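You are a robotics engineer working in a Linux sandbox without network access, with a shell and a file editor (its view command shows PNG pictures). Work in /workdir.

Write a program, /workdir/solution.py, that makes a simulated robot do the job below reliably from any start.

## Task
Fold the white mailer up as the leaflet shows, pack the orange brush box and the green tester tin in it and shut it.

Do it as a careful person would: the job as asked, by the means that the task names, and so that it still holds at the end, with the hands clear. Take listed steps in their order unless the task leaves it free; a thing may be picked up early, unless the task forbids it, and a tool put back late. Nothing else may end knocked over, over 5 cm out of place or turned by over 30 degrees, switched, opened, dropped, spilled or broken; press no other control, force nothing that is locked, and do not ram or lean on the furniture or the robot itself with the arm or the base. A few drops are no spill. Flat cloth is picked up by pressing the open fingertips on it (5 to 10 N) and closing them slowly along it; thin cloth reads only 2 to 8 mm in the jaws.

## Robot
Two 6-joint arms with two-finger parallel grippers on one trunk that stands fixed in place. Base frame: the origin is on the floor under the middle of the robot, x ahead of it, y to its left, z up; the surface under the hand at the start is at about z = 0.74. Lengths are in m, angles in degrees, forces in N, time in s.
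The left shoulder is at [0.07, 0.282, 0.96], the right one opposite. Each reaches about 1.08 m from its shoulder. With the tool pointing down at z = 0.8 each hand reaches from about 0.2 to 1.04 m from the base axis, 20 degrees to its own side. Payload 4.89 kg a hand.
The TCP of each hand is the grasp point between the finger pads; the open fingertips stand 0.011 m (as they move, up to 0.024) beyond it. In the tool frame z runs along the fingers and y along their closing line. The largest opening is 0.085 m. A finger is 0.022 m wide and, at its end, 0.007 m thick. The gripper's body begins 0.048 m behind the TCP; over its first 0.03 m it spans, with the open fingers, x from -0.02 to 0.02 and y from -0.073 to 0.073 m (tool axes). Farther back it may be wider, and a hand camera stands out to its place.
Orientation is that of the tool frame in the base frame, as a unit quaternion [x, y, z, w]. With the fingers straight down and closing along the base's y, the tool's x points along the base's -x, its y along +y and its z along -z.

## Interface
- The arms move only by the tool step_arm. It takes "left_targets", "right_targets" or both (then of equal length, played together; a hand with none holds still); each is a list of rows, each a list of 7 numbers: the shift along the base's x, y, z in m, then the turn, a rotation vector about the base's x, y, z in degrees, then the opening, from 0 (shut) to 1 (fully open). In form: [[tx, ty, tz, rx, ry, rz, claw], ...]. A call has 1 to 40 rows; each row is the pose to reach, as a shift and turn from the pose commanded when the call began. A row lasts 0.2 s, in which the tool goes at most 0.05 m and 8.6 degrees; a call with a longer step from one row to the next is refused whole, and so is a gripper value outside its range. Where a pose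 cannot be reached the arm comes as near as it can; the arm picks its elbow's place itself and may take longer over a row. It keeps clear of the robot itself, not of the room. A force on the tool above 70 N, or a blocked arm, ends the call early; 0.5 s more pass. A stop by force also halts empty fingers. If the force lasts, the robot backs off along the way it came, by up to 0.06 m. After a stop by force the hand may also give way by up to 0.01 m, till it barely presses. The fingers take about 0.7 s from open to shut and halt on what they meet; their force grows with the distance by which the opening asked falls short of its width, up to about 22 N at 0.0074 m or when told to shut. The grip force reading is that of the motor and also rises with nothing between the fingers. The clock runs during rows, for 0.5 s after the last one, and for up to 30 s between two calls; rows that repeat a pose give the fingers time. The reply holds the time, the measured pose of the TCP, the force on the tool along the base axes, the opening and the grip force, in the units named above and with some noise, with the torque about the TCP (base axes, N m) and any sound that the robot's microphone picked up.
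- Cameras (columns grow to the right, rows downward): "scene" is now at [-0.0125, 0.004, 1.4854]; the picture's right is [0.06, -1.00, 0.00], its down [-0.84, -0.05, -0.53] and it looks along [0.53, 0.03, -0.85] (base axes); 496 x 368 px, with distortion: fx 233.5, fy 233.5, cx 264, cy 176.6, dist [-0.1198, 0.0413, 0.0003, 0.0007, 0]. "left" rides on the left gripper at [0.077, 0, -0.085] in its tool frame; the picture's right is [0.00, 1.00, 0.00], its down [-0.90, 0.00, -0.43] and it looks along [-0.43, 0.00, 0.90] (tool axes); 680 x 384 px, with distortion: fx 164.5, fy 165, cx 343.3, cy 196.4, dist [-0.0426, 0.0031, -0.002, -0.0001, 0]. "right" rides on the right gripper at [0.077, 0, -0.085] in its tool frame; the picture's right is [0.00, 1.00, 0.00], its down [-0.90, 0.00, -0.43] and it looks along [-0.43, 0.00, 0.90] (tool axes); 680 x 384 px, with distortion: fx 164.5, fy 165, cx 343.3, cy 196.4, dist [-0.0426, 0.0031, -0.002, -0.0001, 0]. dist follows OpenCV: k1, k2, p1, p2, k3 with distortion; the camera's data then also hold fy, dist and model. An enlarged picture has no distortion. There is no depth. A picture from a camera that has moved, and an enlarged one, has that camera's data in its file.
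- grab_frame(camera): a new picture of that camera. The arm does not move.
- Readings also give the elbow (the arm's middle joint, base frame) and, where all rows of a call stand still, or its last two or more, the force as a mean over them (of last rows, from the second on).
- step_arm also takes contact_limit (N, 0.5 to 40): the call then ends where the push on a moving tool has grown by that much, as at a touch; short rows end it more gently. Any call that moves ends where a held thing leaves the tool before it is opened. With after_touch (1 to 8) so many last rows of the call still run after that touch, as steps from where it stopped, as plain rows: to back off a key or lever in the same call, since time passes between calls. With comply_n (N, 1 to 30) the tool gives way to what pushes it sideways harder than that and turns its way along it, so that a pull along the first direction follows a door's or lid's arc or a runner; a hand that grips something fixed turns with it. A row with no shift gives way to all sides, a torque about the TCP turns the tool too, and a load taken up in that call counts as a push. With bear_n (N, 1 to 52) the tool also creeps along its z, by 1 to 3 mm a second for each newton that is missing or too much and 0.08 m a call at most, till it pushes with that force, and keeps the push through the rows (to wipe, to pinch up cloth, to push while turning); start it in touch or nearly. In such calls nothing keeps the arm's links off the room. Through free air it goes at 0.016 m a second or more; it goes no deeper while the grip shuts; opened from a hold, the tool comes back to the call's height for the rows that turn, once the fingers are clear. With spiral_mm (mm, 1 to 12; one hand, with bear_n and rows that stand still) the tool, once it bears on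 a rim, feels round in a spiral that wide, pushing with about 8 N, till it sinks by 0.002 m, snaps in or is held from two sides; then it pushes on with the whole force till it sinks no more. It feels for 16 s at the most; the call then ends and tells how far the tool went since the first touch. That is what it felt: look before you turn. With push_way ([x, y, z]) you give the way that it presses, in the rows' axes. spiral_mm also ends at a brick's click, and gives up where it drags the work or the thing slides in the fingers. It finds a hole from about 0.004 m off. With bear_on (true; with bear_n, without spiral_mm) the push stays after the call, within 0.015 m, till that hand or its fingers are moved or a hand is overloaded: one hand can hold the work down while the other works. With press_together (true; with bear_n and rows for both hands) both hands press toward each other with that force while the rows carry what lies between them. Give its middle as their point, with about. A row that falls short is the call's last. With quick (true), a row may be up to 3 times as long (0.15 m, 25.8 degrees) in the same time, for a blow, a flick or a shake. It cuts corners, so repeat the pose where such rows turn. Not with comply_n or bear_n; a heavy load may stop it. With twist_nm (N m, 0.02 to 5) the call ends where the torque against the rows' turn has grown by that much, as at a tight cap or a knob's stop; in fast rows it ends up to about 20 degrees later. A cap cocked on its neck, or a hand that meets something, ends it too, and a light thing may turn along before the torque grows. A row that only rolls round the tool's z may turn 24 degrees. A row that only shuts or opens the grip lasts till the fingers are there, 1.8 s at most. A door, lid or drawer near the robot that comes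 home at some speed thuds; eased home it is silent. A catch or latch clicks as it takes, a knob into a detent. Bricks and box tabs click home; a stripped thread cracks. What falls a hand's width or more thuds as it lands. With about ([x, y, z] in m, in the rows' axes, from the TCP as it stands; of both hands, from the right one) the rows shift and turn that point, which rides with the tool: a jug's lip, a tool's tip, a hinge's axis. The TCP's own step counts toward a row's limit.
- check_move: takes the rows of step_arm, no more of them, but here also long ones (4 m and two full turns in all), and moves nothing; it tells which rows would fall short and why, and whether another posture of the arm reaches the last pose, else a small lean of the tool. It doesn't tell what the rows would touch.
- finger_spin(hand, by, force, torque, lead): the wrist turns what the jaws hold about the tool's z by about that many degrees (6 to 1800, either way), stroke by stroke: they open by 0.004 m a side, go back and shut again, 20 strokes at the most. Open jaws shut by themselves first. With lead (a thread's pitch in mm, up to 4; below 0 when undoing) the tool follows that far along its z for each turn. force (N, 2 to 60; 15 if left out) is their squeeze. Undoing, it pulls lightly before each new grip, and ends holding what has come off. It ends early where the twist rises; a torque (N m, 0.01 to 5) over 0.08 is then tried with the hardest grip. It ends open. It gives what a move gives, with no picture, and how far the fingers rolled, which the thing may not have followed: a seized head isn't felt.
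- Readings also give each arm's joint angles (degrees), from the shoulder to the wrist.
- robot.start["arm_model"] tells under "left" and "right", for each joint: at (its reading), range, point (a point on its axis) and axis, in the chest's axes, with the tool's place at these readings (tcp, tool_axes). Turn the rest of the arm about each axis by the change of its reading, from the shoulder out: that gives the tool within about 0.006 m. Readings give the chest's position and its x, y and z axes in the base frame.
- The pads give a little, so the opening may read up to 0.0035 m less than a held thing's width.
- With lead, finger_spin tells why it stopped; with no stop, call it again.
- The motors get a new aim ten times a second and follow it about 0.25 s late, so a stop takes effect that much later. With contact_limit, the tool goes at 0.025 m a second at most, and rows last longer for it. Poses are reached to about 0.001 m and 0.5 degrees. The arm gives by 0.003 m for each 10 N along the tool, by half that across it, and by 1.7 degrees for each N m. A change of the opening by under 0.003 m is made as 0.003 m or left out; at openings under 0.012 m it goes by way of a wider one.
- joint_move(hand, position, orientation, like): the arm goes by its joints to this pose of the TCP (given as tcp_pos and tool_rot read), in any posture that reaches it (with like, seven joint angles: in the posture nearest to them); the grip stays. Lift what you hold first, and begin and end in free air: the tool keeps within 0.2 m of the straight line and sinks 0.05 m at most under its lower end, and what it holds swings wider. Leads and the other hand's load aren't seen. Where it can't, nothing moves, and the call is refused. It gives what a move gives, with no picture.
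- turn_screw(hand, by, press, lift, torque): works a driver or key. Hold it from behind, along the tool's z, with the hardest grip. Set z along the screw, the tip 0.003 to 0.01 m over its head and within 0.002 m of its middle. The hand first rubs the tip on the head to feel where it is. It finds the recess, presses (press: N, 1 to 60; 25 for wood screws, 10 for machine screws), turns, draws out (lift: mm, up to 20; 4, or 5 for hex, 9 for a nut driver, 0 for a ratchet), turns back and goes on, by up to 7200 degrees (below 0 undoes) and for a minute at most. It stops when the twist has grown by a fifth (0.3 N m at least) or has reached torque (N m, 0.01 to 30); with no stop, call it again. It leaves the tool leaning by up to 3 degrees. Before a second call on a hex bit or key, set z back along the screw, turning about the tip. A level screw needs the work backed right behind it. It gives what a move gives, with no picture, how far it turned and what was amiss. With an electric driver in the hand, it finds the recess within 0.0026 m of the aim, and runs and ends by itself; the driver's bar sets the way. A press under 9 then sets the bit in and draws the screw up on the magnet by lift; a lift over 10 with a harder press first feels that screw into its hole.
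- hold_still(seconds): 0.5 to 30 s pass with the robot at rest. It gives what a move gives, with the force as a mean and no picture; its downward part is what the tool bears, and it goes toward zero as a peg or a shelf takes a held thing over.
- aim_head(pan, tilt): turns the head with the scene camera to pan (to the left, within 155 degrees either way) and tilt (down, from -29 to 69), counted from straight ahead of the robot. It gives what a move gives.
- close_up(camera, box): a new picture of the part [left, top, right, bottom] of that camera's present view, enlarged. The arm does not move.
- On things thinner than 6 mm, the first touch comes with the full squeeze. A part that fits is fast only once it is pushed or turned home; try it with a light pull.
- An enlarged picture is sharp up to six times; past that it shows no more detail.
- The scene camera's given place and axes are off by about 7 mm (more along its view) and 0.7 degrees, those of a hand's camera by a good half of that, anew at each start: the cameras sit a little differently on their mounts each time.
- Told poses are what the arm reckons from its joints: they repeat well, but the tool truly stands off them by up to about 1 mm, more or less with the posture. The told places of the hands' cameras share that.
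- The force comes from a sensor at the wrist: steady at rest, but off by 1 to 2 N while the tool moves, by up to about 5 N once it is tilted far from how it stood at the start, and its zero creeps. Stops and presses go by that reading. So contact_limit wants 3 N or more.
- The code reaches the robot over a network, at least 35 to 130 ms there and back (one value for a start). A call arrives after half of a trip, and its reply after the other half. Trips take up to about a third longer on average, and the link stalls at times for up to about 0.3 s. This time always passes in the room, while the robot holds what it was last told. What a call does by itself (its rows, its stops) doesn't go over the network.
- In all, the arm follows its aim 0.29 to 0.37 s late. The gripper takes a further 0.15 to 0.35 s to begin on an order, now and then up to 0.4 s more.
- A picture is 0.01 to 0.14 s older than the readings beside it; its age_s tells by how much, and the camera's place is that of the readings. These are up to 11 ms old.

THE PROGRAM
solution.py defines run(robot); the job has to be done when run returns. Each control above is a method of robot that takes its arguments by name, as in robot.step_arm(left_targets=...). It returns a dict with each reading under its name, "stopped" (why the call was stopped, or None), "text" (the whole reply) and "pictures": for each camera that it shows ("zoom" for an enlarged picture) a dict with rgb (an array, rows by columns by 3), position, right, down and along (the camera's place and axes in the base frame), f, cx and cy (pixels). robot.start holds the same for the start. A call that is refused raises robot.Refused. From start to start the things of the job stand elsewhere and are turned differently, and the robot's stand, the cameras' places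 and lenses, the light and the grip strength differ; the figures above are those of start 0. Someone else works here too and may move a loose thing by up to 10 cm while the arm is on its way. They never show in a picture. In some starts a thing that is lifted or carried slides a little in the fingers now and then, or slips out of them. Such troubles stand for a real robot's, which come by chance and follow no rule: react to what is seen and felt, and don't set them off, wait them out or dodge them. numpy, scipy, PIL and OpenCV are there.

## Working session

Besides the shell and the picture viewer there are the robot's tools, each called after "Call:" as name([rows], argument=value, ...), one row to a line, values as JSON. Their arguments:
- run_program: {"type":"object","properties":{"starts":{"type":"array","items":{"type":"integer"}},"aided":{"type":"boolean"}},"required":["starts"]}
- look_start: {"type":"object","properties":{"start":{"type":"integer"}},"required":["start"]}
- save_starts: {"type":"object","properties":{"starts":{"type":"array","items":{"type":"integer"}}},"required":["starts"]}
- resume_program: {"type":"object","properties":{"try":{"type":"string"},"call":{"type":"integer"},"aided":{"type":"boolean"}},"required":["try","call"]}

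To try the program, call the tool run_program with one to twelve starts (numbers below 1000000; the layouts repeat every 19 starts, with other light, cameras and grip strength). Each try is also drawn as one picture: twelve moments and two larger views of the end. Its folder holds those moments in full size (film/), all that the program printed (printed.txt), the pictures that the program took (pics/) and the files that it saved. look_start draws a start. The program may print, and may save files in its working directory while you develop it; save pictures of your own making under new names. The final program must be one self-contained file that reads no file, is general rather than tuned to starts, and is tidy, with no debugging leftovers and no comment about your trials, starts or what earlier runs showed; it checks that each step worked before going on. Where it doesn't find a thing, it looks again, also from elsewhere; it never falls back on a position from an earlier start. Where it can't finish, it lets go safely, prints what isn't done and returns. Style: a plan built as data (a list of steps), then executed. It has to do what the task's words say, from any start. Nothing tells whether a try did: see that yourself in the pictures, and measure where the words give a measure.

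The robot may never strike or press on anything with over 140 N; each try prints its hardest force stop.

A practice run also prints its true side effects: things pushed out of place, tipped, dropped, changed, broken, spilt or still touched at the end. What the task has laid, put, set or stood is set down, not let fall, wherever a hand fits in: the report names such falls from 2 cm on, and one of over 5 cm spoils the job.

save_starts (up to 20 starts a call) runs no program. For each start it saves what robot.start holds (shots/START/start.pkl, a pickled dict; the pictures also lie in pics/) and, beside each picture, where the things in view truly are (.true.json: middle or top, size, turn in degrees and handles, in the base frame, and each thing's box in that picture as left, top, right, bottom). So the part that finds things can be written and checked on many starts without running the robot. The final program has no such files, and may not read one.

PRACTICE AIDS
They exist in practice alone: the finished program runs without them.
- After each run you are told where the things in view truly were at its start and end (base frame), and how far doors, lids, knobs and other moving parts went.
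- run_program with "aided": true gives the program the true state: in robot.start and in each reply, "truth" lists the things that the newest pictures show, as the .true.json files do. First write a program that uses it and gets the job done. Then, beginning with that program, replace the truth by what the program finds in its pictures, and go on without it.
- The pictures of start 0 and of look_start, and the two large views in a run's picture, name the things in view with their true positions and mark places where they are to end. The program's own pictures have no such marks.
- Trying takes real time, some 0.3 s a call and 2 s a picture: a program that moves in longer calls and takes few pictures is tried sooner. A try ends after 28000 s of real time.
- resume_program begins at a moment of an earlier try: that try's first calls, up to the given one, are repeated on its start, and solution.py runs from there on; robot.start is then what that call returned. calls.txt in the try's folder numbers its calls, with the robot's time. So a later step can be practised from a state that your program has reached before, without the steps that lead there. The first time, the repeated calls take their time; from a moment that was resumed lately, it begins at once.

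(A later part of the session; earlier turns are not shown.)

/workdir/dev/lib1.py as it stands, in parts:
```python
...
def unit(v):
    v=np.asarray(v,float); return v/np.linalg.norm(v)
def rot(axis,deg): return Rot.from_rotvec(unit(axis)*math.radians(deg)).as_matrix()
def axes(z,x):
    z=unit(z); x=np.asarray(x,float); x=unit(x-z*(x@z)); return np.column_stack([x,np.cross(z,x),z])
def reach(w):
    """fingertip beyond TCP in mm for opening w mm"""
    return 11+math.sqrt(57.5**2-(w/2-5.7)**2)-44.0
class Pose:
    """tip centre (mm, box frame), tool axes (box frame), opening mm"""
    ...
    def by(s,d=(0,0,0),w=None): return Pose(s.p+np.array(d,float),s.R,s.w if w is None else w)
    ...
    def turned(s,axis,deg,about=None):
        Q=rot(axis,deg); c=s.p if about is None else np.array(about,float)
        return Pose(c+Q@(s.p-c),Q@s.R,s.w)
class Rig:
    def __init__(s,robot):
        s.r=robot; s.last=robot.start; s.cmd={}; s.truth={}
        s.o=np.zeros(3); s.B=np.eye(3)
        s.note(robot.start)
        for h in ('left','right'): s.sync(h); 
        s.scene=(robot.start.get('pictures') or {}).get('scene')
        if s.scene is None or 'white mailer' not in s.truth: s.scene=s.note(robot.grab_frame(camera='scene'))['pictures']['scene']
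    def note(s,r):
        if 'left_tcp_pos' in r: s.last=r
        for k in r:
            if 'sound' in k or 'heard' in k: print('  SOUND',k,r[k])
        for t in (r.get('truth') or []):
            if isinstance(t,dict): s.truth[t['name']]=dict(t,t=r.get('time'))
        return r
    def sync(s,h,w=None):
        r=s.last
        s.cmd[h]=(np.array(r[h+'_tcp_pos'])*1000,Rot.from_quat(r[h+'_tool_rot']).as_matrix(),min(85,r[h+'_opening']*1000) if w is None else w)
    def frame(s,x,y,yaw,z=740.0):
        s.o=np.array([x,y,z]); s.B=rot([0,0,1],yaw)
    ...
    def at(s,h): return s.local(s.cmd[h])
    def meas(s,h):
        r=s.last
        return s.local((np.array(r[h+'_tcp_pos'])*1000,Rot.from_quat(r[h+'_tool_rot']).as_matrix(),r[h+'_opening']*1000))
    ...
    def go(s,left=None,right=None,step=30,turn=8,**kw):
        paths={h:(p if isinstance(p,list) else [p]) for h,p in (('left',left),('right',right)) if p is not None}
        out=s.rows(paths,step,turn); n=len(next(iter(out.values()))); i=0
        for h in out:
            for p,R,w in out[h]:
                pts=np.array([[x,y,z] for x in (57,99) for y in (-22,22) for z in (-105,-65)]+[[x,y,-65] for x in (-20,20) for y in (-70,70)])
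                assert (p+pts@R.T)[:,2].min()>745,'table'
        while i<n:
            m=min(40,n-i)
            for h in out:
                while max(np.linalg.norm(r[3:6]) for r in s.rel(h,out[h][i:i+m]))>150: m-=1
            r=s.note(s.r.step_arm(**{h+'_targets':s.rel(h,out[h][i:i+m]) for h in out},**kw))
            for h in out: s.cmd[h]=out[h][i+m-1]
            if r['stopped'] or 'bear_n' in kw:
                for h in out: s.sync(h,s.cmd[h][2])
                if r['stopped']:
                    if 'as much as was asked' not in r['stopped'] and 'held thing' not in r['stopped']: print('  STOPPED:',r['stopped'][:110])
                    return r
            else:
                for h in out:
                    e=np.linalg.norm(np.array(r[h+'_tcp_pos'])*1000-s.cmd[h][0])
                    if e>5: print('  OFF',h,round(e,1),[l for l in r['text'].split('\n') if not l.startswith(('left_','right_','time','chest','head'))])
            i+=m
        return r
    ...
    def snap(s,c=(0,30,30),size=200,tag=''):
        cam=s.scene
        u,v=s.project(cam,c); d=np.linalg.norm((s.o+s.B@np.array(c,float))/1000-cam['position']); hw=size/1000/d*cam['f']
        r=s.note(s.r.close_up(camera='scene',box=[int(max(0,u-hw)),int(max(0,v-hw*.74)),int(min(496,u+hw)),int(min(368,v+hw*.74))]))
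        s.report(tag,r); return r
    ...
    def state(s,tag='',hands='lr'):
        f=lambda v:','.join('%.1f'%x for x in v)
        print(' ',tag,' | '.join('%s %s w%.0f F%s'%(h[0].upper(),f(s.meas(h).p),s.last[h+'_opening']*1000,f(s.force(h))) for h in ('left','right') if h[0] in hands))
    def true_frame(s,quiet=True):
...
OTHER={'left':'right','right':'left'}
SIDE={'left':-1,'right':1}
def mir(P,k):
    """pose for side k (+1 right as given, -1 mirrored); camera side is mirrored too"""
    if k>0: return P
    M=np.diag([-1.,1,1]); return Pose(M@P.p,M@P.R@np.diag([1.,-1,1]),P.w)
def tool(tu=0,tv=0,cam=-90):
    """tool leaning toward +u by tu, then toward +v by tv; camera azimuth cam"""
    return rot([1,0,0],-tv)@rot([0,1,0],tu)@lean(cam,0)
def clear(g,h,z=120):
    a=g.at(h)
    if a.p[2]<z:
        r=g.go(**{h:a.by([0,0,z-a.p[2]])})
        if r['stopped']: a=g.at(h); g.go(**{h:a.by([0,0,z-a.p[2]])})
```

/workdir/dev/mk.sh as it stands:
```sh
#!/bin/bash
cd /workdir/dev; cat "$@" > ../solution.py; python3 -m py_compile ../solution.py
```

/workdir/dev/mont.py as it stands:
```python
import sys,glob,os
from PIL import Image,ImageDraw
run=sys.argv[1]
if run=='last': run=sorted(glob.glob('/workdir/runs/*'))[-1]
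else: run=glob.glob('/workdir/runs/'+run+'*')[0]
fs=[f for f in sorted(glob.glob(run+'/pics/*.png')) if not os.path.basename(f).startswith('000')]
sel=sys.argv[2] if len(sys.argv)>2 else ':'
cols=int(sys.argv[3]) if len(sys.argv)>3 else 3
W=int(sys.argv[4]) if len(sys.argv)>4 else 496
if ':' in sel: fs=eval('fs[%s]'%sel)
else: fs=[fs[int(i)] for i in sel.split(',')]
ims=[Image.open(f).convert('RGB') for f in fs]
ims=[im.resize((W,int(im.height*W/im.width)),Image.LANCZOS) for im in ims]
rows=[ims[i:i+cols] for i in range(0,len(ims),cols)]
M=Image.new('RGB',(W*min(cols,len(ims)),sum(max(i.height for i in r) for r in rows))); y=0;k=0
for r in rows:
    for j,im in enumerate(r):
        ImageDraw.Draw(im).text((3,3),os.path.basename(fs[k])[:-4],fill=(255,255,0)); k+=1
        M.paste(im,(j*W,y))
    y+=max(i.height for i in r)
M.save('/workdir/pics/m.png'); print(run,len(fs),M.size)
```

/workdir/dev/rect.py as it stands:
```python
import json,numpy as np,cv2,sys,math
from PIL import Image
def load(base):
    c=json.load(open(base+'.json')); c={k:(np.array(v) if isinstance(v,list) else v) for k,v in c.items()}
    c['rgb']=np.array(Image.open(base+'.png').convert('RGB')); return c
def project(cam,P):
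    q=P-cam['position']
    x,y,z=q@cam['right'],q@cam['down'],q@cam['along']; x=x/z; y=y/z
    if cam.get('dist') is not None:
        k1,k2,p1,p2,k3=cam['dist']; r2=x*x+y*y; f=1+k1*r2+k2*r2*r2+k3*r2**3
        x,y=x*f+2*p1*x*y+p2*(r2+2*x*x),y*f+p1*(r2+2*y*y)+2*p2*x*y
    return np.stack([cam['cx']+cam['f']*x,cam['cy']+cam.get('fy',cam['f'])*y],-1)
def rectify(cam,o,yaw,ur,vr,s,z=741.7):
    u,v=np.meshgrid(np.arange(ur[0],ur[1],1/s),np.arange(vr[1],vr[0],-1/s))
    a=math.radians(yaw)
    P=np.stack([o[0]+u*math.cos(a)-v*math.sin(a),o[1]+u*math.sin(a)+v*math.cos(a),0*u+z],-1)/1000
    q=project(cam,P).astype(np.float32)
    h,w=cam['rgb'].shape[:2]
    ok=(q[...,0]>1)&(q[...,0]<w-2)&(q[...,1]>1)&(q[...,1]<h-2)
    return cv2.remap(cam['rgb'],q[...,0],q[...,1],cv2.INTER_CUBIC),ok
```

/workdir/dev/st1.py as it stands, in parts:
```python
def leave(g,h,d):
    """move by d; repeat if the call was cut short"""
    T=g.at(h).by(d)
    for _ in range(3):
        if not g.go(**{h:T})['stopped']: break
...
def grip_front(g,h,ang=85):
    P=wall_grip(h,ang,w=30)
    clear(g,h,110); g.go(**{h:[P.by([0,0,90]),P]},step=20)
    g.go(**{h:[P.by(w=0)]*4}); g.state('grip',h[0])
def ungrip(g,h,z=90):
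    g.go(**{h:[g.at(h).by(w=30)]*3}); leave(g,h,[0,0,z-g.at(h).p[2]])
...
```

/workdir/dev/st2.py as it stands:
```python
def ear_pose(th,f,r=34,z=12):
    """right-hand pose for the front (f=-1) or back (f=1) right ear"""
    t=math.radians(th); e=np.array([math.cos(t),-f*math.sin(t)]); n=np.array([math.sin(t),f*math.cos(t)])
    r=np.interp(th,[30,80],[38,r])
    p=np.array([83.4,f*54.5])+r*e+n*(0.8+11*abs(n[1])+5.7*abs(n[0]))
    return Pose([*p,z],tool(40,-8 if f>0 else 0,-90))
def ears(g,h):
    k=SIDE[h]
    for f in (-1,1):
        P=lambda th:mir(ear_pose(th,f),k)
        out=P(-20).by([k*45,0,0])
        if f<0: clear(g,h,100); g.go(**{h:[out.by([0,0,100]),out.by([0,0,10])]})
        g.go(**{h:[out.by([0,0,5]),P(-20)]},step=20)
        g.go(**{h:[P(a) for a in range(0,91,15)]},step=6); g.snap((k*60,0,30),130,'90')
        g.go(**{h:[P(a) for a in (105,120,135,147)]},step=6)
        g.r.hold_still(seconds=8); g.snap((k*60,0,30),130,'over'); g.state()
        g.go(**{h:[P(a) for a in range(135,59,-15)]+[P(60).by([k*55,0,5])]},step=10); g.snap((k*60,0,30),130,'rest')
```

```bash
cd /workdir/dev; cat > top.py <<'E'
from rect import *
ims=[]
for i in range(19):
    c=load('../shots/%d/pics/000_scene'%i); T=json.load(open('../shots/%d/pics/000_scene.true.json'%i))['things']
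    s=0.25; im,ok=rectify(c,(0,0),-90,(-600,600),(100,1050),s); im=np.ascontiguousarray(im)
    px=lambda x,y:(int((-y*1000+600)*s),int((1050-x*1000)*s))
    for x in (.3,.5,.7): cv2.line(im,px(x,.6),px(x,-.6),(0,255,255),1)
    cv2.line(im,px(.1,0),px(1.05,0),(0,255,255),1)
    o=[]
    for t in T:
        if 'leaflet' in t['name']:
            a=math.radians(t['yaw']); R=np.array([[math.cos(a),-math.sin(a)],[math.sin(a),math.cos(a)]])
            q=[px(*(np.array(t['centre'][:2])+R@(np.array(t['size'][:2])*d/2))) for d in ((1,1),(1,-1),(-1,-1),(-1,1))]
            cv2.polylines(im,[np.array(q)],True,(255,0,0),1)
        if t['name'] in('white mailer','mailer leaflet'): o.append((t['name'][:7],t['centre'][:2],t['yaw']))
    print(i,sorted(o))
    cv2.putText(im,str(i),(3,14),0,.5,(255,255,0),1); ims.append(im)
ims.append(0*im)
Image.fromarray(np.vstack([np.hstack(ims[r*5:r*5+5]) for r in range(4)])).save('../pics/m.png')
E
python3 top.py
```

```text
0 [('mailer ', [0.818, 0.009], -91.0), ('white m', [0.388, 0.047], -97.0)]
1 [('mailer ', [0.825, -0.032], -102.0), ('white m', [0.422, 0.033], -86.0)]
2 [('mailer ', [0.768, -0.021], -104.0), ('white m', [0.399, 0.064], -114.0)]
3 [('mailer ', [0.766, 0.043], -90.0), ('white m', [0.35, 0.046], -64.0)]
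4 [('white m', [0.468, -0.037], -108.0)]
5 [('white m', [0.412, 0.083], -127.0)]
6 [('mailer ', [0.747, -0.08], -106.0), ('white m', [0.351, 0.038], -86.0)]
7 [('mailer ', [0.732, 0.059], -81.0), ('white m', [0.361, 0.045], -83.0)]
8 [('white m', [0.486, 0.039], -63.0)]
9 [('mailer ', [0.83, -0.062], -87.0), ('white m', [0.524, -0.075], 7.0)]
10 [('mailer ', [0.838, 0.058], -98.0), ('white m', [0.457, -0.077], -59.0)]
11 [('white m', [0.477, 0.063], -64.0)]
12 [('mailer ', [0.808, -0.057], -96.0), ('white m', [0.436, 0.13], -57.0)]
13 [('white m', [0.478, -0.006], -56.0)]
14 [('white m', [0.595, 0.035], -44.0)]
15 [('mailer ', [0.717, -0.016], -94.0), ('white m', [0.334, 0.035], -64.0)]
16 [('mailer ', [0.754, -0.081], -86.0), ('white m', [0.363, -0.134], -117.0)]
17 [('mailer ', [0.898, -0.181], -91.0), ('white m', [0.545, -0.06], -126.0)]
18 [('mailer ', [0.736, -0.005], -85.0), ('white m', [0.346, -0.151], -82.0)]
```

View /workdir/pics/m.png

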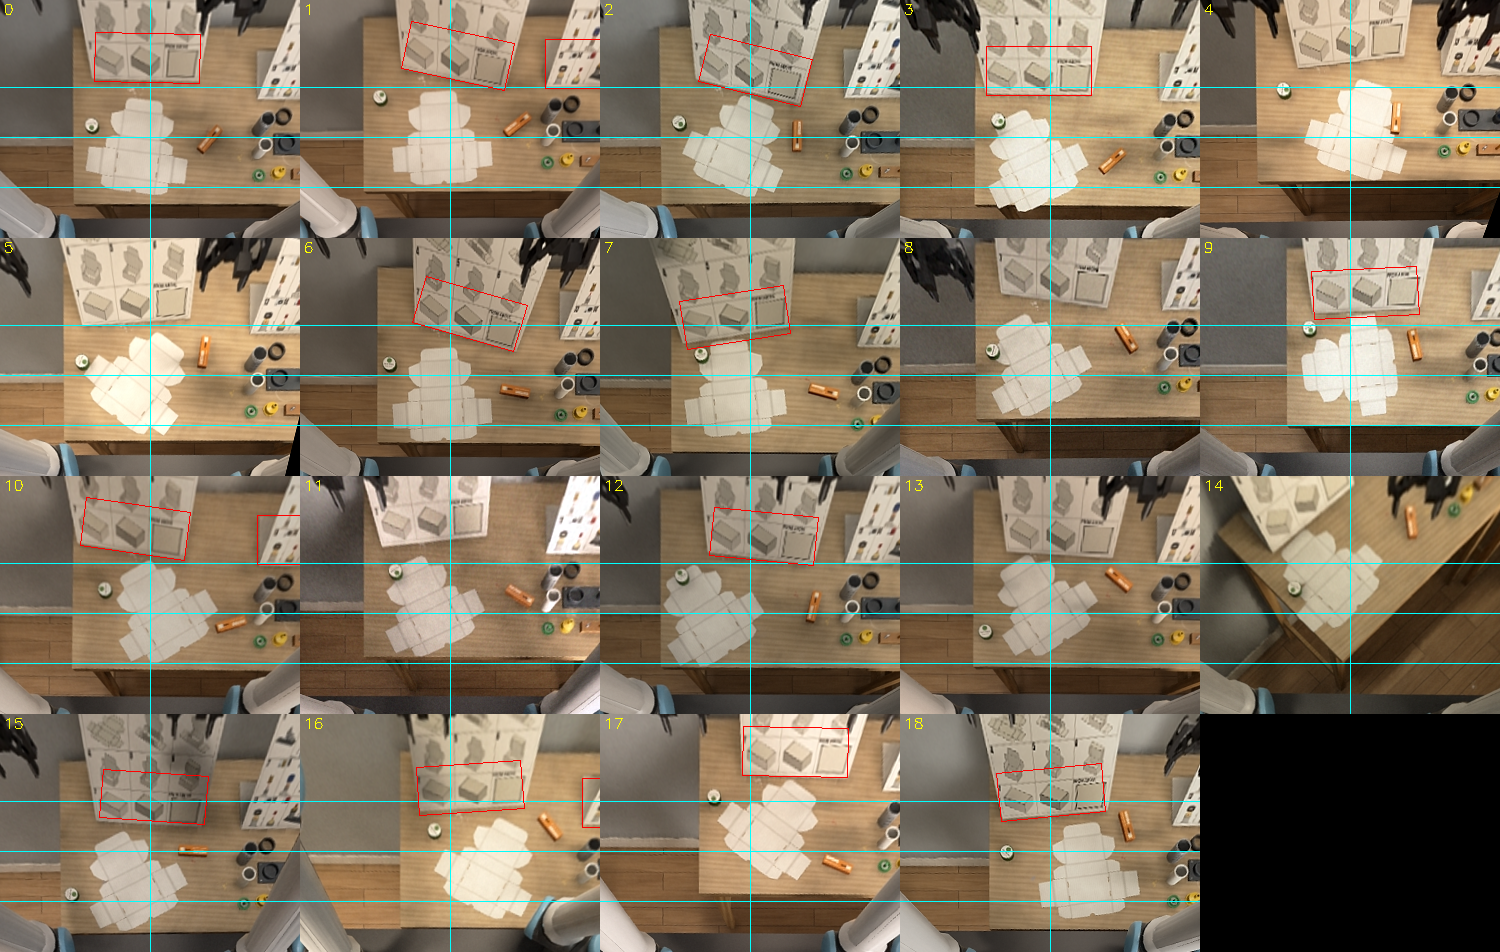

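```bash
cd /workdir/dev; head -n 10 ../runs/022*/printed.txt | cut -c1-160; python3 mont.py 022 0:6 3 400
```

```text
  grip L -35.6,-55.3,21.9 w2 F-1.7,0.6,1.2
[90] BOX 0,-0,1 yaw -86 tilt 0; Rfront ear 87; front 86; Lfront ear -5; Rwing 14; back 82
[over] BOX 0,-0,1 yaw -86 tilt 0; Rfront ear 144; front 86; Lfront ear -5; back 82; Rwing 14
   L -35.7,-55.4,22.0 w2 F-2.0,0.9,1.4 | R 62.4,-25.5,12.4 w0 F1.8,-0.8,-1.6
[rest] BOX 0,-0,1 yaw -86 tilt 0; front 86; Lfront ear -5; Rfront ear 85; back 82
[90] BOX 0,-0,1 yaw -86 tilt 0; Rback ear 88; front 86; Rfront ear 85; Lfront ear -5; Rwing 14; back 84
[over] BOX -1,-0,1 yaw -86 tilt 0; Rback ear 139; front 86; Rfront ear 85; Lfront ear -5; back 80; Rwing 20
   L -35.9,-55.3,22.1 w2 F-2.8,1.2,1.5 | R 62.7,24.6,12.8 w0 F3.4,-1.7,-1.8
[rest] BOX 0,-0,1 yaw -86 tilt 0; front 86; Lfront ear -5; Rback ear 82; Rfront ear 85; Rwing 14; back 79
[free] BOX 0,-0,1 yaw -86 tilt 0; Rback ear 82; Rfront ear 85; Rwing 14; Lfront ear -5; back 79
/workdir/runs/022_start1 6 (1200, 594)
```

View /workdir/pics/m.png

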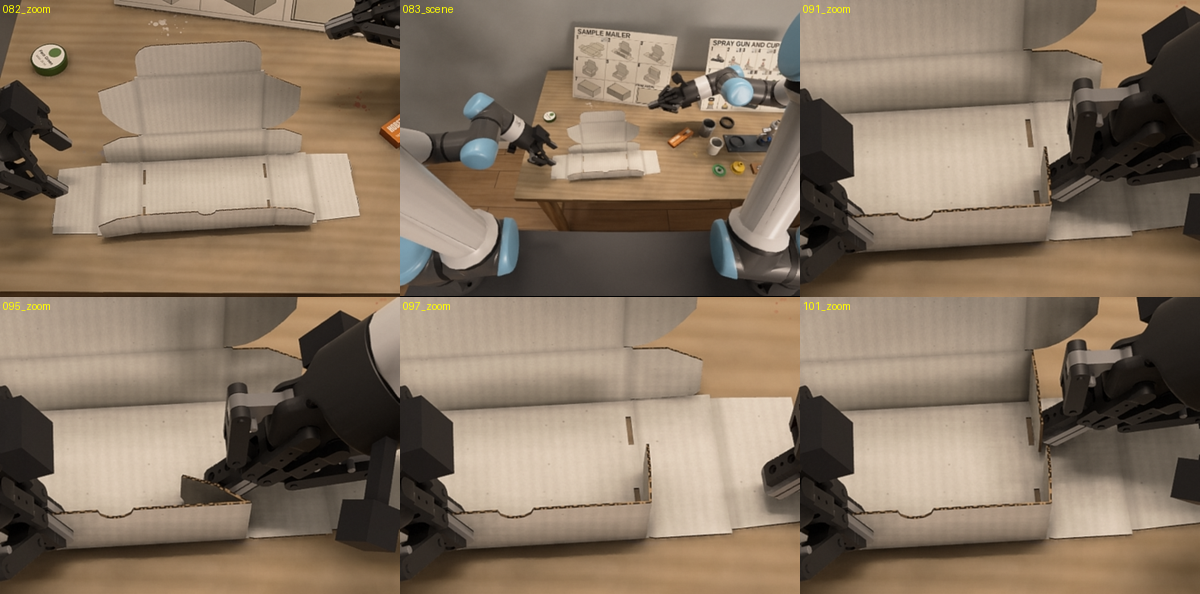

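```bash
cd /workdir/dev; cat > e.py <<'E'
def run(robot):
    import pickle
    g=Rig(robot); g.frame(0,0,0,0)
    cam=g.scene; c=cam['position']*1000
    p=np.array([520,-20,980.]); d=unit(p-c)
    z=unit(np.array([0,1.,0])-d*d[1]); 
    out=[]
    g.go(left=g.at('left').by([0,100,0]))
    z=unit(rot(d,35)@z); 
    if z[2]>0: z=unit(rot(d,-70)@z)
    for x,w in ((np.cross(z,d),0),(d,0),(d,85)):
        if x@np.array([-1,0,0.5])<0: x=-x
        R=axes(z,x); g.go(right=Pose(p+z*100,R,w)); g.go(right=[g.at('right')]*4)
        r=g.snap(p,190); out.append((r['pictures']['zoom'],g.meas('right').p,g.meas('right').R))
    pickle.dump(out,open('hand.pkl','wb'))
E
./mk.sh lib1.py st1.py st2.py e.py
```

```text
(no output)
```

Call:
run_program(starts=[1])

```text
start 1: the program ran to its end; ended at 14 s after 11 calls; force stops 0; side effects: none; picture: runs/023_start1/film.png
truly, at the start (base frame, m): white mailer middle [0.422, 0.033, 0.741], turned -86.0 degrees; orange brush box middle [0.543, -0.263, 0.748], turned -52.0 degrees; white mailer inside top [0.426, 0.033, 0.742], turned -86.0 degrees; green tester tin middle [0.65, 0.277, 0.748], turned -140.0 degrees; grey outer cup middle [0.575, -0.385, 0.772], turned -90.0 degrees; mailer leaflet middle [0.825, -0.032, 0.873], turned -102.0 degrees; light switch rocker middle [0.986, 0.5, 1.193], turned to 7.0 degrees (shut -7.0, open 7.0); white cup liner middle [0.485, -0.38, 0.769], turned -90.0 degrees; white mailer right lid wing middle [0.59, -0.054, 0.741], turned to 0.0 degrees (shut 90.0, open 0.0); black cup collar middle [0.625, -0.48, 0.748], turned 90.0 degrees; white mailer right back ear middle [0.508, -0.069, 0.741], turned to 0.0 degrees (shut 90.0, open 0.0); white mailer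 right inner wall middle [0.433, -0.138, 0.741], turned to 0.0 degrees (shut 90.0, open 0.0); white mailer right wall top middle [0.431, -0.109, 0.741], turned to 0.0 degrees (shut 90.0, open 0.0); white mailer tuck flap middle [0.658, 0.048, 0.741], turned to -0.0 degrees (shut 90.0, open 0.0); spray gun leaflet middle [0.794, -0.59, 0.873], turned -90.0 degrees; white mailer right outer wall middle [0.429, -0.08, 0.741], turned to -0.0 degrees (shut 90.0, open 0.0)
truly, at the end (base frame, m): white mailer middle [0.422, 0.033, 0.741], turned -86.0 degrees; orange brush box middle [0.543, -0.263, 0.748], turned -52.0 degrees; white mailer inside top [0.426, 0.033, 0.742], turned -86.0 degrees; green tester tin middle [0.65, 0.277, 0.748], turned -140.0 degrees; white mailer back wall middle [0.503, 0.038, 0.741], turned to -0.0 degrees (shut 90.0, open 0.0); white mailer left back ear middle [0.494, 0.144, 0.741], turned to 0.0 degrees (shut 90.0, open 0.0); white mailer lid middle [0.582, 0.043, 0.741], turned to -0.0 degrees (shut 90.0, open 0.0); white mailer left outer wall middle [0.415, 0.145, 0.741], turned to -0.0 degrees (shut 90.0, open 0.0); white mailer right back ear middle [0.508, -0.069, 0.741], turned to 0.0 degrees (shut 90.0, open 0.0); white mailer left lid wing middle [0.577, 0.14, 0.741], turned to 0.0 degrees (shut 90.0, open 0.0); white mailer left wall top middle [0.413, 0.175, 0.741], turned to 0.0 degrees (shut 90.0, open 0.0); white mailer right outer wall middle [0.429, -0.08, 0.741], turned to -0.0 degrees (shut 90.0, open 0.0); white mailer front wall middle [0.342, 0.028, 0.741], turned to 0.0 degrees (shut 90.0, open 0.0); white mailer right lid wing middle [0.59, -0.054, 0.741], turned to 0.0 degrees (shut 90.0, open 0.0); white mailer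 left inner wall middle [0.411, 0.204, 0.741], turned to 0.0 degrees (shut 90.0, open 0.0); white mailer left front ear middle [0.337, 0.134, 0.741], turned to -0.0 degrees (shut 90.0, open 0.0)
truly, parts that move: light switch rocker turns from -7 (shut) to 7 (open) degrees: 7 at the start, 7 to 7 on the way, 7 at the end; white mailer right lid wing turns from 90 (shut) to 0 (open) degrees: 0 at the start, 0 to 0 on the way, 0 at the end; white mailer right back ear turns from 90 (shut) to 0 (open) degrees: 0 at the start, 0 to 0 on the way, 0 at the end; white mailer right inner wall turns from 90 (shut) to 0 (open) degrees: 0 at the start, 0 to 0 on the way, 0 at the end; white mailer right wall top turns from 90 (shut) to 0 (open) degrees: 0 at the start, 0 to 0 on the way, 0 at the end; white mailer tuck flap turns from 90 (shut) to 0 (open) degrees: -0 at the start, -0 to -0 on the way, -0 at the end; white mailer right outer wall turns from 90 (shut) to 0 (open) degrees: -0 at the start, -0 to -0 on the way, -0 at the end; white mailer back wall turns from 90 (shut) to 0 (open) degrees: -0 at the start, -0 to -0 on the way, -0 at the end
[] 
[] 
[]
```

```bash
cd /workdir/dev; ls ../runs/023*/; cat > hand.py <<'E'
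import pickle,glob
from rect import *
out=pickle.load(open(glob.glob('../runs/023*/**/hand.pkl',recursive=True)[0],'rb')); ims=[]
for i,(cam,p,R) in enumerate(out):
    s=2.2; a,b=np.meshgrid(np.arange(-110,110,1/s),np.arange(300,-20,-1/s))
    P=(p+a[...,None]*R[:,0 if i==0 else 1]-b[...,None]*R[:,2])/1000
    q=project(cam,P).astype(np.float32); im=cv2.remap(cam['rgb'],q[...,0],q[...,1],cv2.INTER_CUBIC)
    im=np.clip(255*(im/255.)**0.55,0,255).astype(np.uint8)
    for x in range(-100,101,20):
        cv2.line(im,(int((x+110)*s),0),(int((x+110)*s),im.shape[0]),(0,160,255) if x else (255,0,0),1); cv2.putText(im,str(x),(int((x+110)*s)+1,12),0,.35,(255,0,0),1)
    for y in range(0,300,20):
        cv2.line(im,(0,int((300-y)*s)),(im.shape[1],int((300-y)*s)),(0,160,255),1); cv2.putText(im,str(y),(0,int((300-y)*s)-2),0,.35,(255,0,0),1)
    ims.append(im)
Image.fromarray(np.hstack(ims)).save('../pics/m.png')
E
python3 hand.py
```

```text
calls.txt
film
film.png
hand.pkl
pics
printed.txt
solution.py
```

View /workdir/pics/m.png

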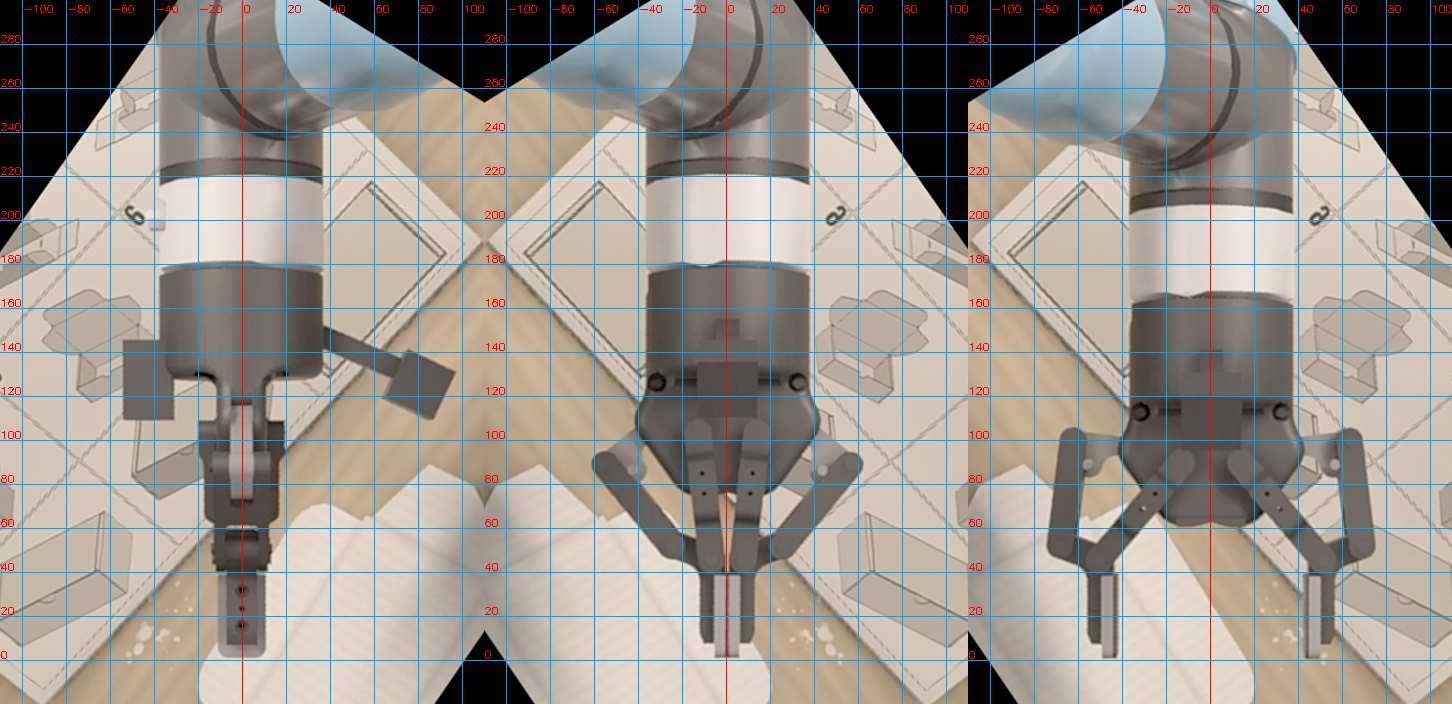

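```bash
cd /workdir/dev; cat > model.py <<'E'
def _sym(half): return half+[(-u,v) for u,v in reversed(half)]
def _panels():
    P={'floor':(None,None,None,[(85.8,-53.5),(85.8,53.5),(-85.8,53.5),(-85.8,-53.5)]),
       'front':('floor',(0,-53.5),(0,-1),_sym([(83.3,-53.5),(83.3,-106.7),(11,-106.7),(8,-99),(0,-95.7)])),
       'back':('floor',(0,53.5),(0,1),_sym([(83.3,53.5),(83.3,107.5)])),
       'lid':('back',(0,107.5),(0,1),_sym([(77.3,107.5),(77.3,212)])),
       'tuck':('lid',(0,212),(0,1),_sym([(72.7,212),(72.7,238),(70,248),(63,256),(52,260)]))}
    for s,k in (('L',-1),('R',1)):
        m=lambda pts,f=1:[(k*u,f*v) for u,v in pts]
        ear=[(83.4,55.3),(128,55.3),(132,59),(132,89.5),(107.5,103.6),(83.4,105.3)]
        P[s+'fear']=('front',(k*83.4,0),(k,0),m(ear,-1)); P[s+'bear']=('back',(k*83.4,0),(k,0),m(ear))
        P[s+'outer']=('floor',(k*85.8,0),(k,0),m([(85.8,-54),(139.8,-54),(139.8,54),(85.8,54)]))
        P[s+'top']=(s+'outer',(k*139.8,0),(k,0),m([(139.8,-51),(144.6,-51),(144.6,51),(139.8,51)]))
        P[s+'inner']=(s+'top',(k*144.6,0),(k,0),m([(144.6,-51),(195.5,-48),(195.5,48),(144.6,51)]))
        P[s+'wing']=('lid',(k*77.5,0),(k,0),m([(77.5,109),(92,112),(105,121),(115,137),(122,165),(122,190),(77.5,205)]))
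    return P
PANELS=_panels()
def fold(A):
    T={}
    for n,(par,h,d,_) in PANELS.items():
        if par is None: T[n]=(np.eye(3),np.zeros(3)); continue
        Q=rot([d[1],-d[0],0],A.get(n,0)); c=np.array([*h,0.8]); R,t=T[par]
        T[n]=(R@Q,R@(c-Q@c)+t)
    return T
E
cat > coll.py <<'E'
exec(open('/workdir/dev/lib1.py').read()); exec(open('/workdir/dev/model.py').read())
def boxpts(x,y,s,d=2.0):
    g=[np.linspace(a,b,max(2,int(abs(b-a)/d)+1)) for a,b in (x,y,s)]
    return np.stack(np.meshgrid(*g),-1).reshape(-1,3)
def bar(a,b,r,x):
    t=np.linspace(0,1,25)[:,None]; c=np.array(a)*(1-t)+np.array(b)*t; an=np.linspace(0,6.28,12)
    c=(c[:,None]+r*np.stack([np.cos(an),np.sin(an)],-1)).reshape(-1,2)
    return np.vstack([np.c_[np.full(len(c),xx),c] for xx in np.linspace(-x,x,9)])
def hand(w):
    y=w/2; sb=reach(w)+79; H={}
    for k,n in ((1,'+'),(-1,'-')):
        m=np.array([1,k,1])
        H['tip'+n]=np.vstack([boxpts((-11,11),(y,y+7),(2,8),1),boxpts((-9,9),(y,y+7),(0,2),1)])*m
        H['pad'+n]=np.vstack([boxpts((-11,11),(y,y+7),(8,38)),boxpts((-7.5,7.5),(y+7,y+12.5),(7,38))])*m
        dr=(56+6*w/85,90+10*w/85)
        H['link'+n]=np.vstack([bar((y+7.5,45),(y+25,50),5.5,13.5),bar((y+7.5,45),(12.7,sb),6,18),bar((y+25,50),dr,6,11)])*m
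    an=np.linspace(0,6.28,60)
    H['body']=np.vstack([boxpts((-13,13),(-18,18),(sb-28,sb-15),3),boxpts((-13,13),(-42,42),(sb-5,sb+25),3)]+[np.c_[r*np.cos(an),r*np.sin(an),0*an+s] for s in np.arange(sb+25,sb+190,4) for r in (20,38)])
    H['block']=boxpts((-55,-32),(-16,16),(sb+6,sb+43),3); H['cam']=np.vstack([boxpts((64,96),(-14,14),(sb+6,sb+43),3),boxpts((38,64),(-5,5),(sb+28,sb+48),3)])
    return {n:p*[1,1,-1] for n,p in H.items()}
def polyd(P,poly):
    poly=np.array(poly,float); a=poly; b=np.roll(poly,-1,0); e=b-a
    t=np.clip(((P[:,None]-a)*e).sum(-1)/np.maximum((e*e).sum(-1),1e-9),0,1); d=np.linalg.norm(P[:,None]-a-t[...,None]*e,axis=-1).min(1)
    c=((a[:,1]>P[:,None,1])!=(b[:,1]>P[:,None,1]))&(P[:,None,0]<e[:,0]*(P[:,None,1]-a[:,1])/np.where(e[:,1]==0,1e-9,e[:,1])+a[:,0])
    return np.where(c.sum(1)%2==1,0,d)
def near(P,A,lim=3,skip=()):
    T=fold(A); out=[]
    for n,pts in hand(P.w).items():
        X=P.p+pts@P.R.T
        if X[:,2].min()<lim: out.append('%s/table %.0f'%(n,X[:,2].min()))
        for pn,(R,t) in T.items():
            if pn in skip: continue
            L=(X-t)@R-[0,0,0.8]; m=np.abs(L[:,2])<lim+1
            if not m.any(): continue
            d=(np.hypot(polyd(L[m,:2],PANELS[pn][3]),L[m,2])-0.8).min()
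            if d<lim: out.append('%s/%s %.1f'%(n,pn,d))
    return ' '.join(out)
def two(P,Q):
    from scipy.spatial import cKDTree
    a=np.vstack([P.p+x@P.R.T for x in hand(P.w).values()]); b=np.vstack([Q.p+x@Q.R.T for x in hand(Q.w).values()])
    return round(float(cKDTree(a).query(b[::5])[0].min()))
E
python3 - <<'E'
from coll import *
exec(open('st1.py').read());exec(open('st2.py').read())
for tv in (8,20):
  for th in (-20,0,30,60,90,120,147):
    P=ear_pose(th,1); P.R=tool(40,-np.interp(th,[45,120],[0,tv]),-90)
    print(tv,th,near(P,dict(front=86,back=84,Rfear=85,Rbear=max(th,0)),5))
E
```

```text
8 -20 link+/Rwing 2.6
8 0 tip+/Rbear -0.8 pad+/Rbear -0.8 tip-/Rbear -0.8 pad-/Rbear -0.8
8 30 tip+/Rbear 0.2 pad+/Rbear 1.7 tip-/Rbear 3.3 pad-/Rbear 4.8
8 60 tip+/Rbear 1.0 pad+/Rbear 1.4
8 90 tip+/Rbear 0.3 pad+/Rbear 0.6
8 120 tip+/Rbear 2.0 pad+/Rbear 4.0 tip-/floor 4.7
8 147 tip+/Rbear 2.4 tip-/floor 4.7 tip-/Rbear 4.4 block/Rwing -0.3
20 -20 link+/Rwing 2.6
20 0 tip+/Rbear -0.8 pad+/Rbear -0.8 tip-/Rbear -0.8 pad-/Rbear -0.8
20 30 tip+/Rbear 0.2 pad+/Rbear 1.7 tip-/Rbear 3.3 pad-/Rbear 4.8
20 60 tip+/Rbear 0.9 pad+/Rbear 1.2
20 90 tip+/Rbear 0.3 pad+/Rbear 0.6 tip-/Router 4.1
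20 120 tip+/Rbear 2.7 tip-/table 5 tip-/floor 3.1 tip-/Router 4.7
20 147 tip+/Rbear 4.0 link+/Rfear 2.4 tip-/table 5 tip-/floor 3.1 link-/Rfear 5.0
```

```bash
cd /workdir/dev; cat > st2.py <<'E'
def touch(R,w,C,n,finger=0,gap=0.8):
    """pose whose fingertip (finger -1/+1 along tool y, 0 both) rests on the face through C with outward normal n"""
    n=unit(n); ks=(-1,1) if finger==0 else (finger,)
    pts=np.array([[x,k*(w/2+y),-s] for k in ks for x,y,s in ((9,0,0),(-9,0,0),(9,7,0),(-9,7,0),(11,0,2),(-11,0,2),(11,7,2),(-11,7,2),(7.5,12.5,7),(-7.5,12.5,7))])@R.T
    ref=R[:,1]*finger*w/2
    return Pose(np.array(C,float)-ref+n*(gap-(pts@n).min()+ref@n),R,w)
def ear_pose(th,f,z=11):
    t=math.radians(th); e=np.array([math.cos(t),-f*math.sin(t),0]); n=np.array([math.sin(t),f*math.cos(t),0])
    r=np.interp(th,[30,80],[38,34])
    return touch(tool(40,-np.interp(th,[60,147],[0,20]) if f>0 else 0,-90),0,np.array([83.4,f*54.3,z+(f>0)*np.interp(th,[60,147],[0,1.5])])+r*e,n)
def ears(g,h):
    k=SIDE[h]
    for f in (-1,1):
        P=lambda th:mir(ear_pose(th,f),k)
        out=P(-25).by([k*35,0,0])
        if f<0: clear(g,h,100); g.go(**{h:[out.by([0,0,100]),out.by([0,0,10])]})
        g.go(**{h:[out.by([0,0,5]),P(-25)]},step=20)
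        g.go(**{h:[P(a) for a in [*range(0,136,15),150]]},step=6)
        g.r.hold_still(seconds=6); g.snap((k*60,0,30),130,'over')
        g.go(**{h:[P(a) for a in range(135,59,-15)]+[P(60).by([k*45,0,5])]},step=10)
    g.snap((k*60,0,30),130,'rest')
def move_box(g,h,x,y,yaw):
    P=g.at(h); g.go(**{h:P.by([0,0,2])}); old=(g.o.copy(),g.B.copy())
    g.frame(x,y,yaw); g.go(**{h:[P.by([0,0,2]),P]},step=10,turn=3)
def raise_pose(a,w=0):
    t=math.radians(a); e=np.array([math.cos(t),0,math.sin(t)]); n=np.array([e[2],0,-e[0]])
    return touch(tool(50,-np.interp(a,[30,90],[0,10]),-90),w,np.array([85.8,-3,0.8])+92*e,n,INNER)
INNER=-1 if tool(0,0,-90)[0,1]>0 else 1
def roll_pose(ph,d=33):
    t=math.radians(ph); e=np.array([-math.sin(t),0,math.cos(t)]); n=np.array([e[2],0,-e[0]])
    C=np.array([85.8,-3,54.8])+4.8*np.array([-math.sin(t/2),0,math.cos(t/2)])+d*e
    tau=np.interp(ph,[0,30,90,135,160,175],[50,50,30,20,8,0]); R=tool(tau,-10,-90)
    A=touch(R,0,C,n,INNER).p
    w=(87.0-A[0])/math.cos(math.radians(tau)) if ph>=90 else 45
    return touch(R,w,C,n,INNER)
def side_wall(g,h,pivot):
    k=SIDE[h]; o=OTHER[h]; M=lambda P:mir(P,k); W=tool(50,0,-90)
    g.go(**{h:[g.at(h).by([0,0,30]),M(Pose([225,-3,40],W))]})
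    P=g.at(o); g.go(**{o:P.turned([0,1,0],-k*math.degrees(36/(197+pivot)),[-k*pivot,0,0])},step=4,turn=2)
    g.go(**{h:[M(Pose([215,-3,8.5],W)),M(Pose([176,-3,8.5],W))]},step=10)
    g.go(**{o:P},step=4,turn=2); g.snap((k*90,0,30),150,'under')
    g.go(**{h:[M(raise_pose(a)) for a in (15,30,45,60)]+[M(raise_pose(75,45)),M(raise_pose(90,45))]},step=6); g.snap((k*60,0,50),130,'up')
    for A in ((15,30,45),(60,75,90),(105,120,135),(150,160),(170,)):
        g.go(**{h:[M(roll_pose(a)) for a in A]},step=3,turn=3); g.state('',h[0]); g.snap((k*60,0,40),110,'%d'%A[-1])
    Q=g.at(h); Q=Pose([k*83.4,Q.p[1],Q.p[2]],M(roll_pose(180)).R,0)
    r=g.go(**{h:[Q.by(w=8)]*3+[Q]*4}); print(r['text'][-300:]); g.state('pinch',h[0]); g.snap((k*60,0,40),110,'pinch')
    g.go(**{h:[Q.by(w=35)]*4}); g.snap((k*60,0,40),110,'open'); leave(g,h,[0,0,80]); g.go(**{h:g.at(h).by([k*70,0,0])}); g.snap((k*60,0,40),110,'free')
E
python3 - <<'E'
from coll import *
exec(open('st1.py').read());exec(open('st2.py').read())
A=dict(front=86,back=86,Rfear=90,Rbear=90)
for a,w in ((15,0),(30,0),(45,0),(60,0),(75,45),(90,45)):
    P=raise_pose(a,w); print(a,P.p,near(P,dict(A,Router=a),2))
for ph in (15,30,45,60,75,90,105,120,135,150,160,170,180):
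    P=roll_pose(ph); print(ph,P.p,round(P.w,1),near(P,dict(A,Router=90,Rtop=ph/2,Rinner=ph/2),2))
E
```

```text
15 [178.6  -3.   10. ] pad+/Rinner -0.7
30 [172.6  -3.   34.4] pad+/Rinner -0.7
45 [160.   -3.   56.8] pad+/Rinner -0.0
60 [140.9  -3.   75.2] pad+/Rinner -0.0
75 [131.1  -0.8  70.7] tip+/Rinner 0.4 pad+/Rinner 0.0
90 [105.6  -0.   75.8] tip+/Rinner -0.0 pad+/Rinner 1.8
15 [95.1 -0.  75.5] 45.0 tip+/Rinner -0.0
30 [85.  -0.  72.5] 45.0 tip+/Rinner -0.0
45 [77.9 -0.2 68.3] 45.0 tip+/Rinner -0.0
60 [73.1 -0.5 63.1] 45.0 tip+/Rinner -0.0
75 [70.  -0.8 56.7] 45.0 tip+/Rinner -0.0 tip-/Router 1.9
90 [68.2 -1.1 49.9] 43.4 tip+/Rinner 0.0 tip-/Router 0.4
105 [68.3 -1.4 42.1] 41.9 tip+/Rinner -0.0 tip-/Router 0.4
120 [69.5 -1.7 35.1] 38.1 tip+/Rinner -0.0 tip-/Router 0.4
135 [71.8 -2.  29.2] 32.3 tip+/Rinner -0.0 tip-/Router 0.4
150 [75.1 -2.5 25.6] 24.3 tip+/Rinner -0.0 tip-/Router 0.4
160 [77.8 -2.8 23.8] 18.6 tip+/Rinner 0.0 pad+/Rinner 1.5 tip-/Router 0.4 pad-/Router 1.5
170 [80.6 -2.9 22.6] 12.8 tip+/Rinner -0.0 pad+/Rinner 0.9 tip-/Router 0.4 pad-/Router 0.8 pad-/Rtop 1.9
180 [83.6 -3.  21.8] 6.8 tip+/Rinner -0.0 pad+/Rtop 0.0 pad+/Rinner -0.0 tip-/Router 0.4 pad-/Router 0.4 pad-/Rtop 0.4
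```

```bash
cd /workdir/dev; python3 - <<'E'
s=open('lib1.py').read()
s=s.replace("""                    if e>5: print('  OFF',h,round(e,1),[l for l in r['text'].split('\\n') if not l.startswith(('left_','right_','time','chest','head'))])""",
"""                    if e>5: print('  OFF',h,round(e,1)); s.sync(h,s.cmd[h][2])""")
s=s.replace("""        for k in r:
            if 'sound' in k or 'heard' in k: print('  SOUND',k,r[k])
""","""        for l in r.get('text','').split('\\n'):
            if any(w in l for w in ('sound','heard','click','leant','out of reach','thud')): print('  !',l[:150])
""")
open('lib1.py','w').write(s)
E
sed -i "s/; print(r\['text'\]\[-300:\])//" st2.py
cat > e.py <<'E'
def away(g,o):
    ungrip(g,o); g.go(**{o:g.at(o).by([SIDE[o]*130,0,30])})
def run(robot):
    g=Rig(robot); g.true_frame()
    g.go(right=g.at('right').by([0,-100,0]))
    grip_front(g,'left',86); move_box(g,'left',470,0,-90); g.snap((0,0,30),160,'moved'); g.true_frame(False); ears(g,'right')
    away(g,'left'); g.snap((0,0,30),160,'free'); g.true_frame()
    grip_front(g,'right',87); ears(g,'left'); g.true_frame(); side_wall(g,'left',197)
E
./mk.sh lib1.py st1.py st2.py e.py
```

```text
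(no output)
```

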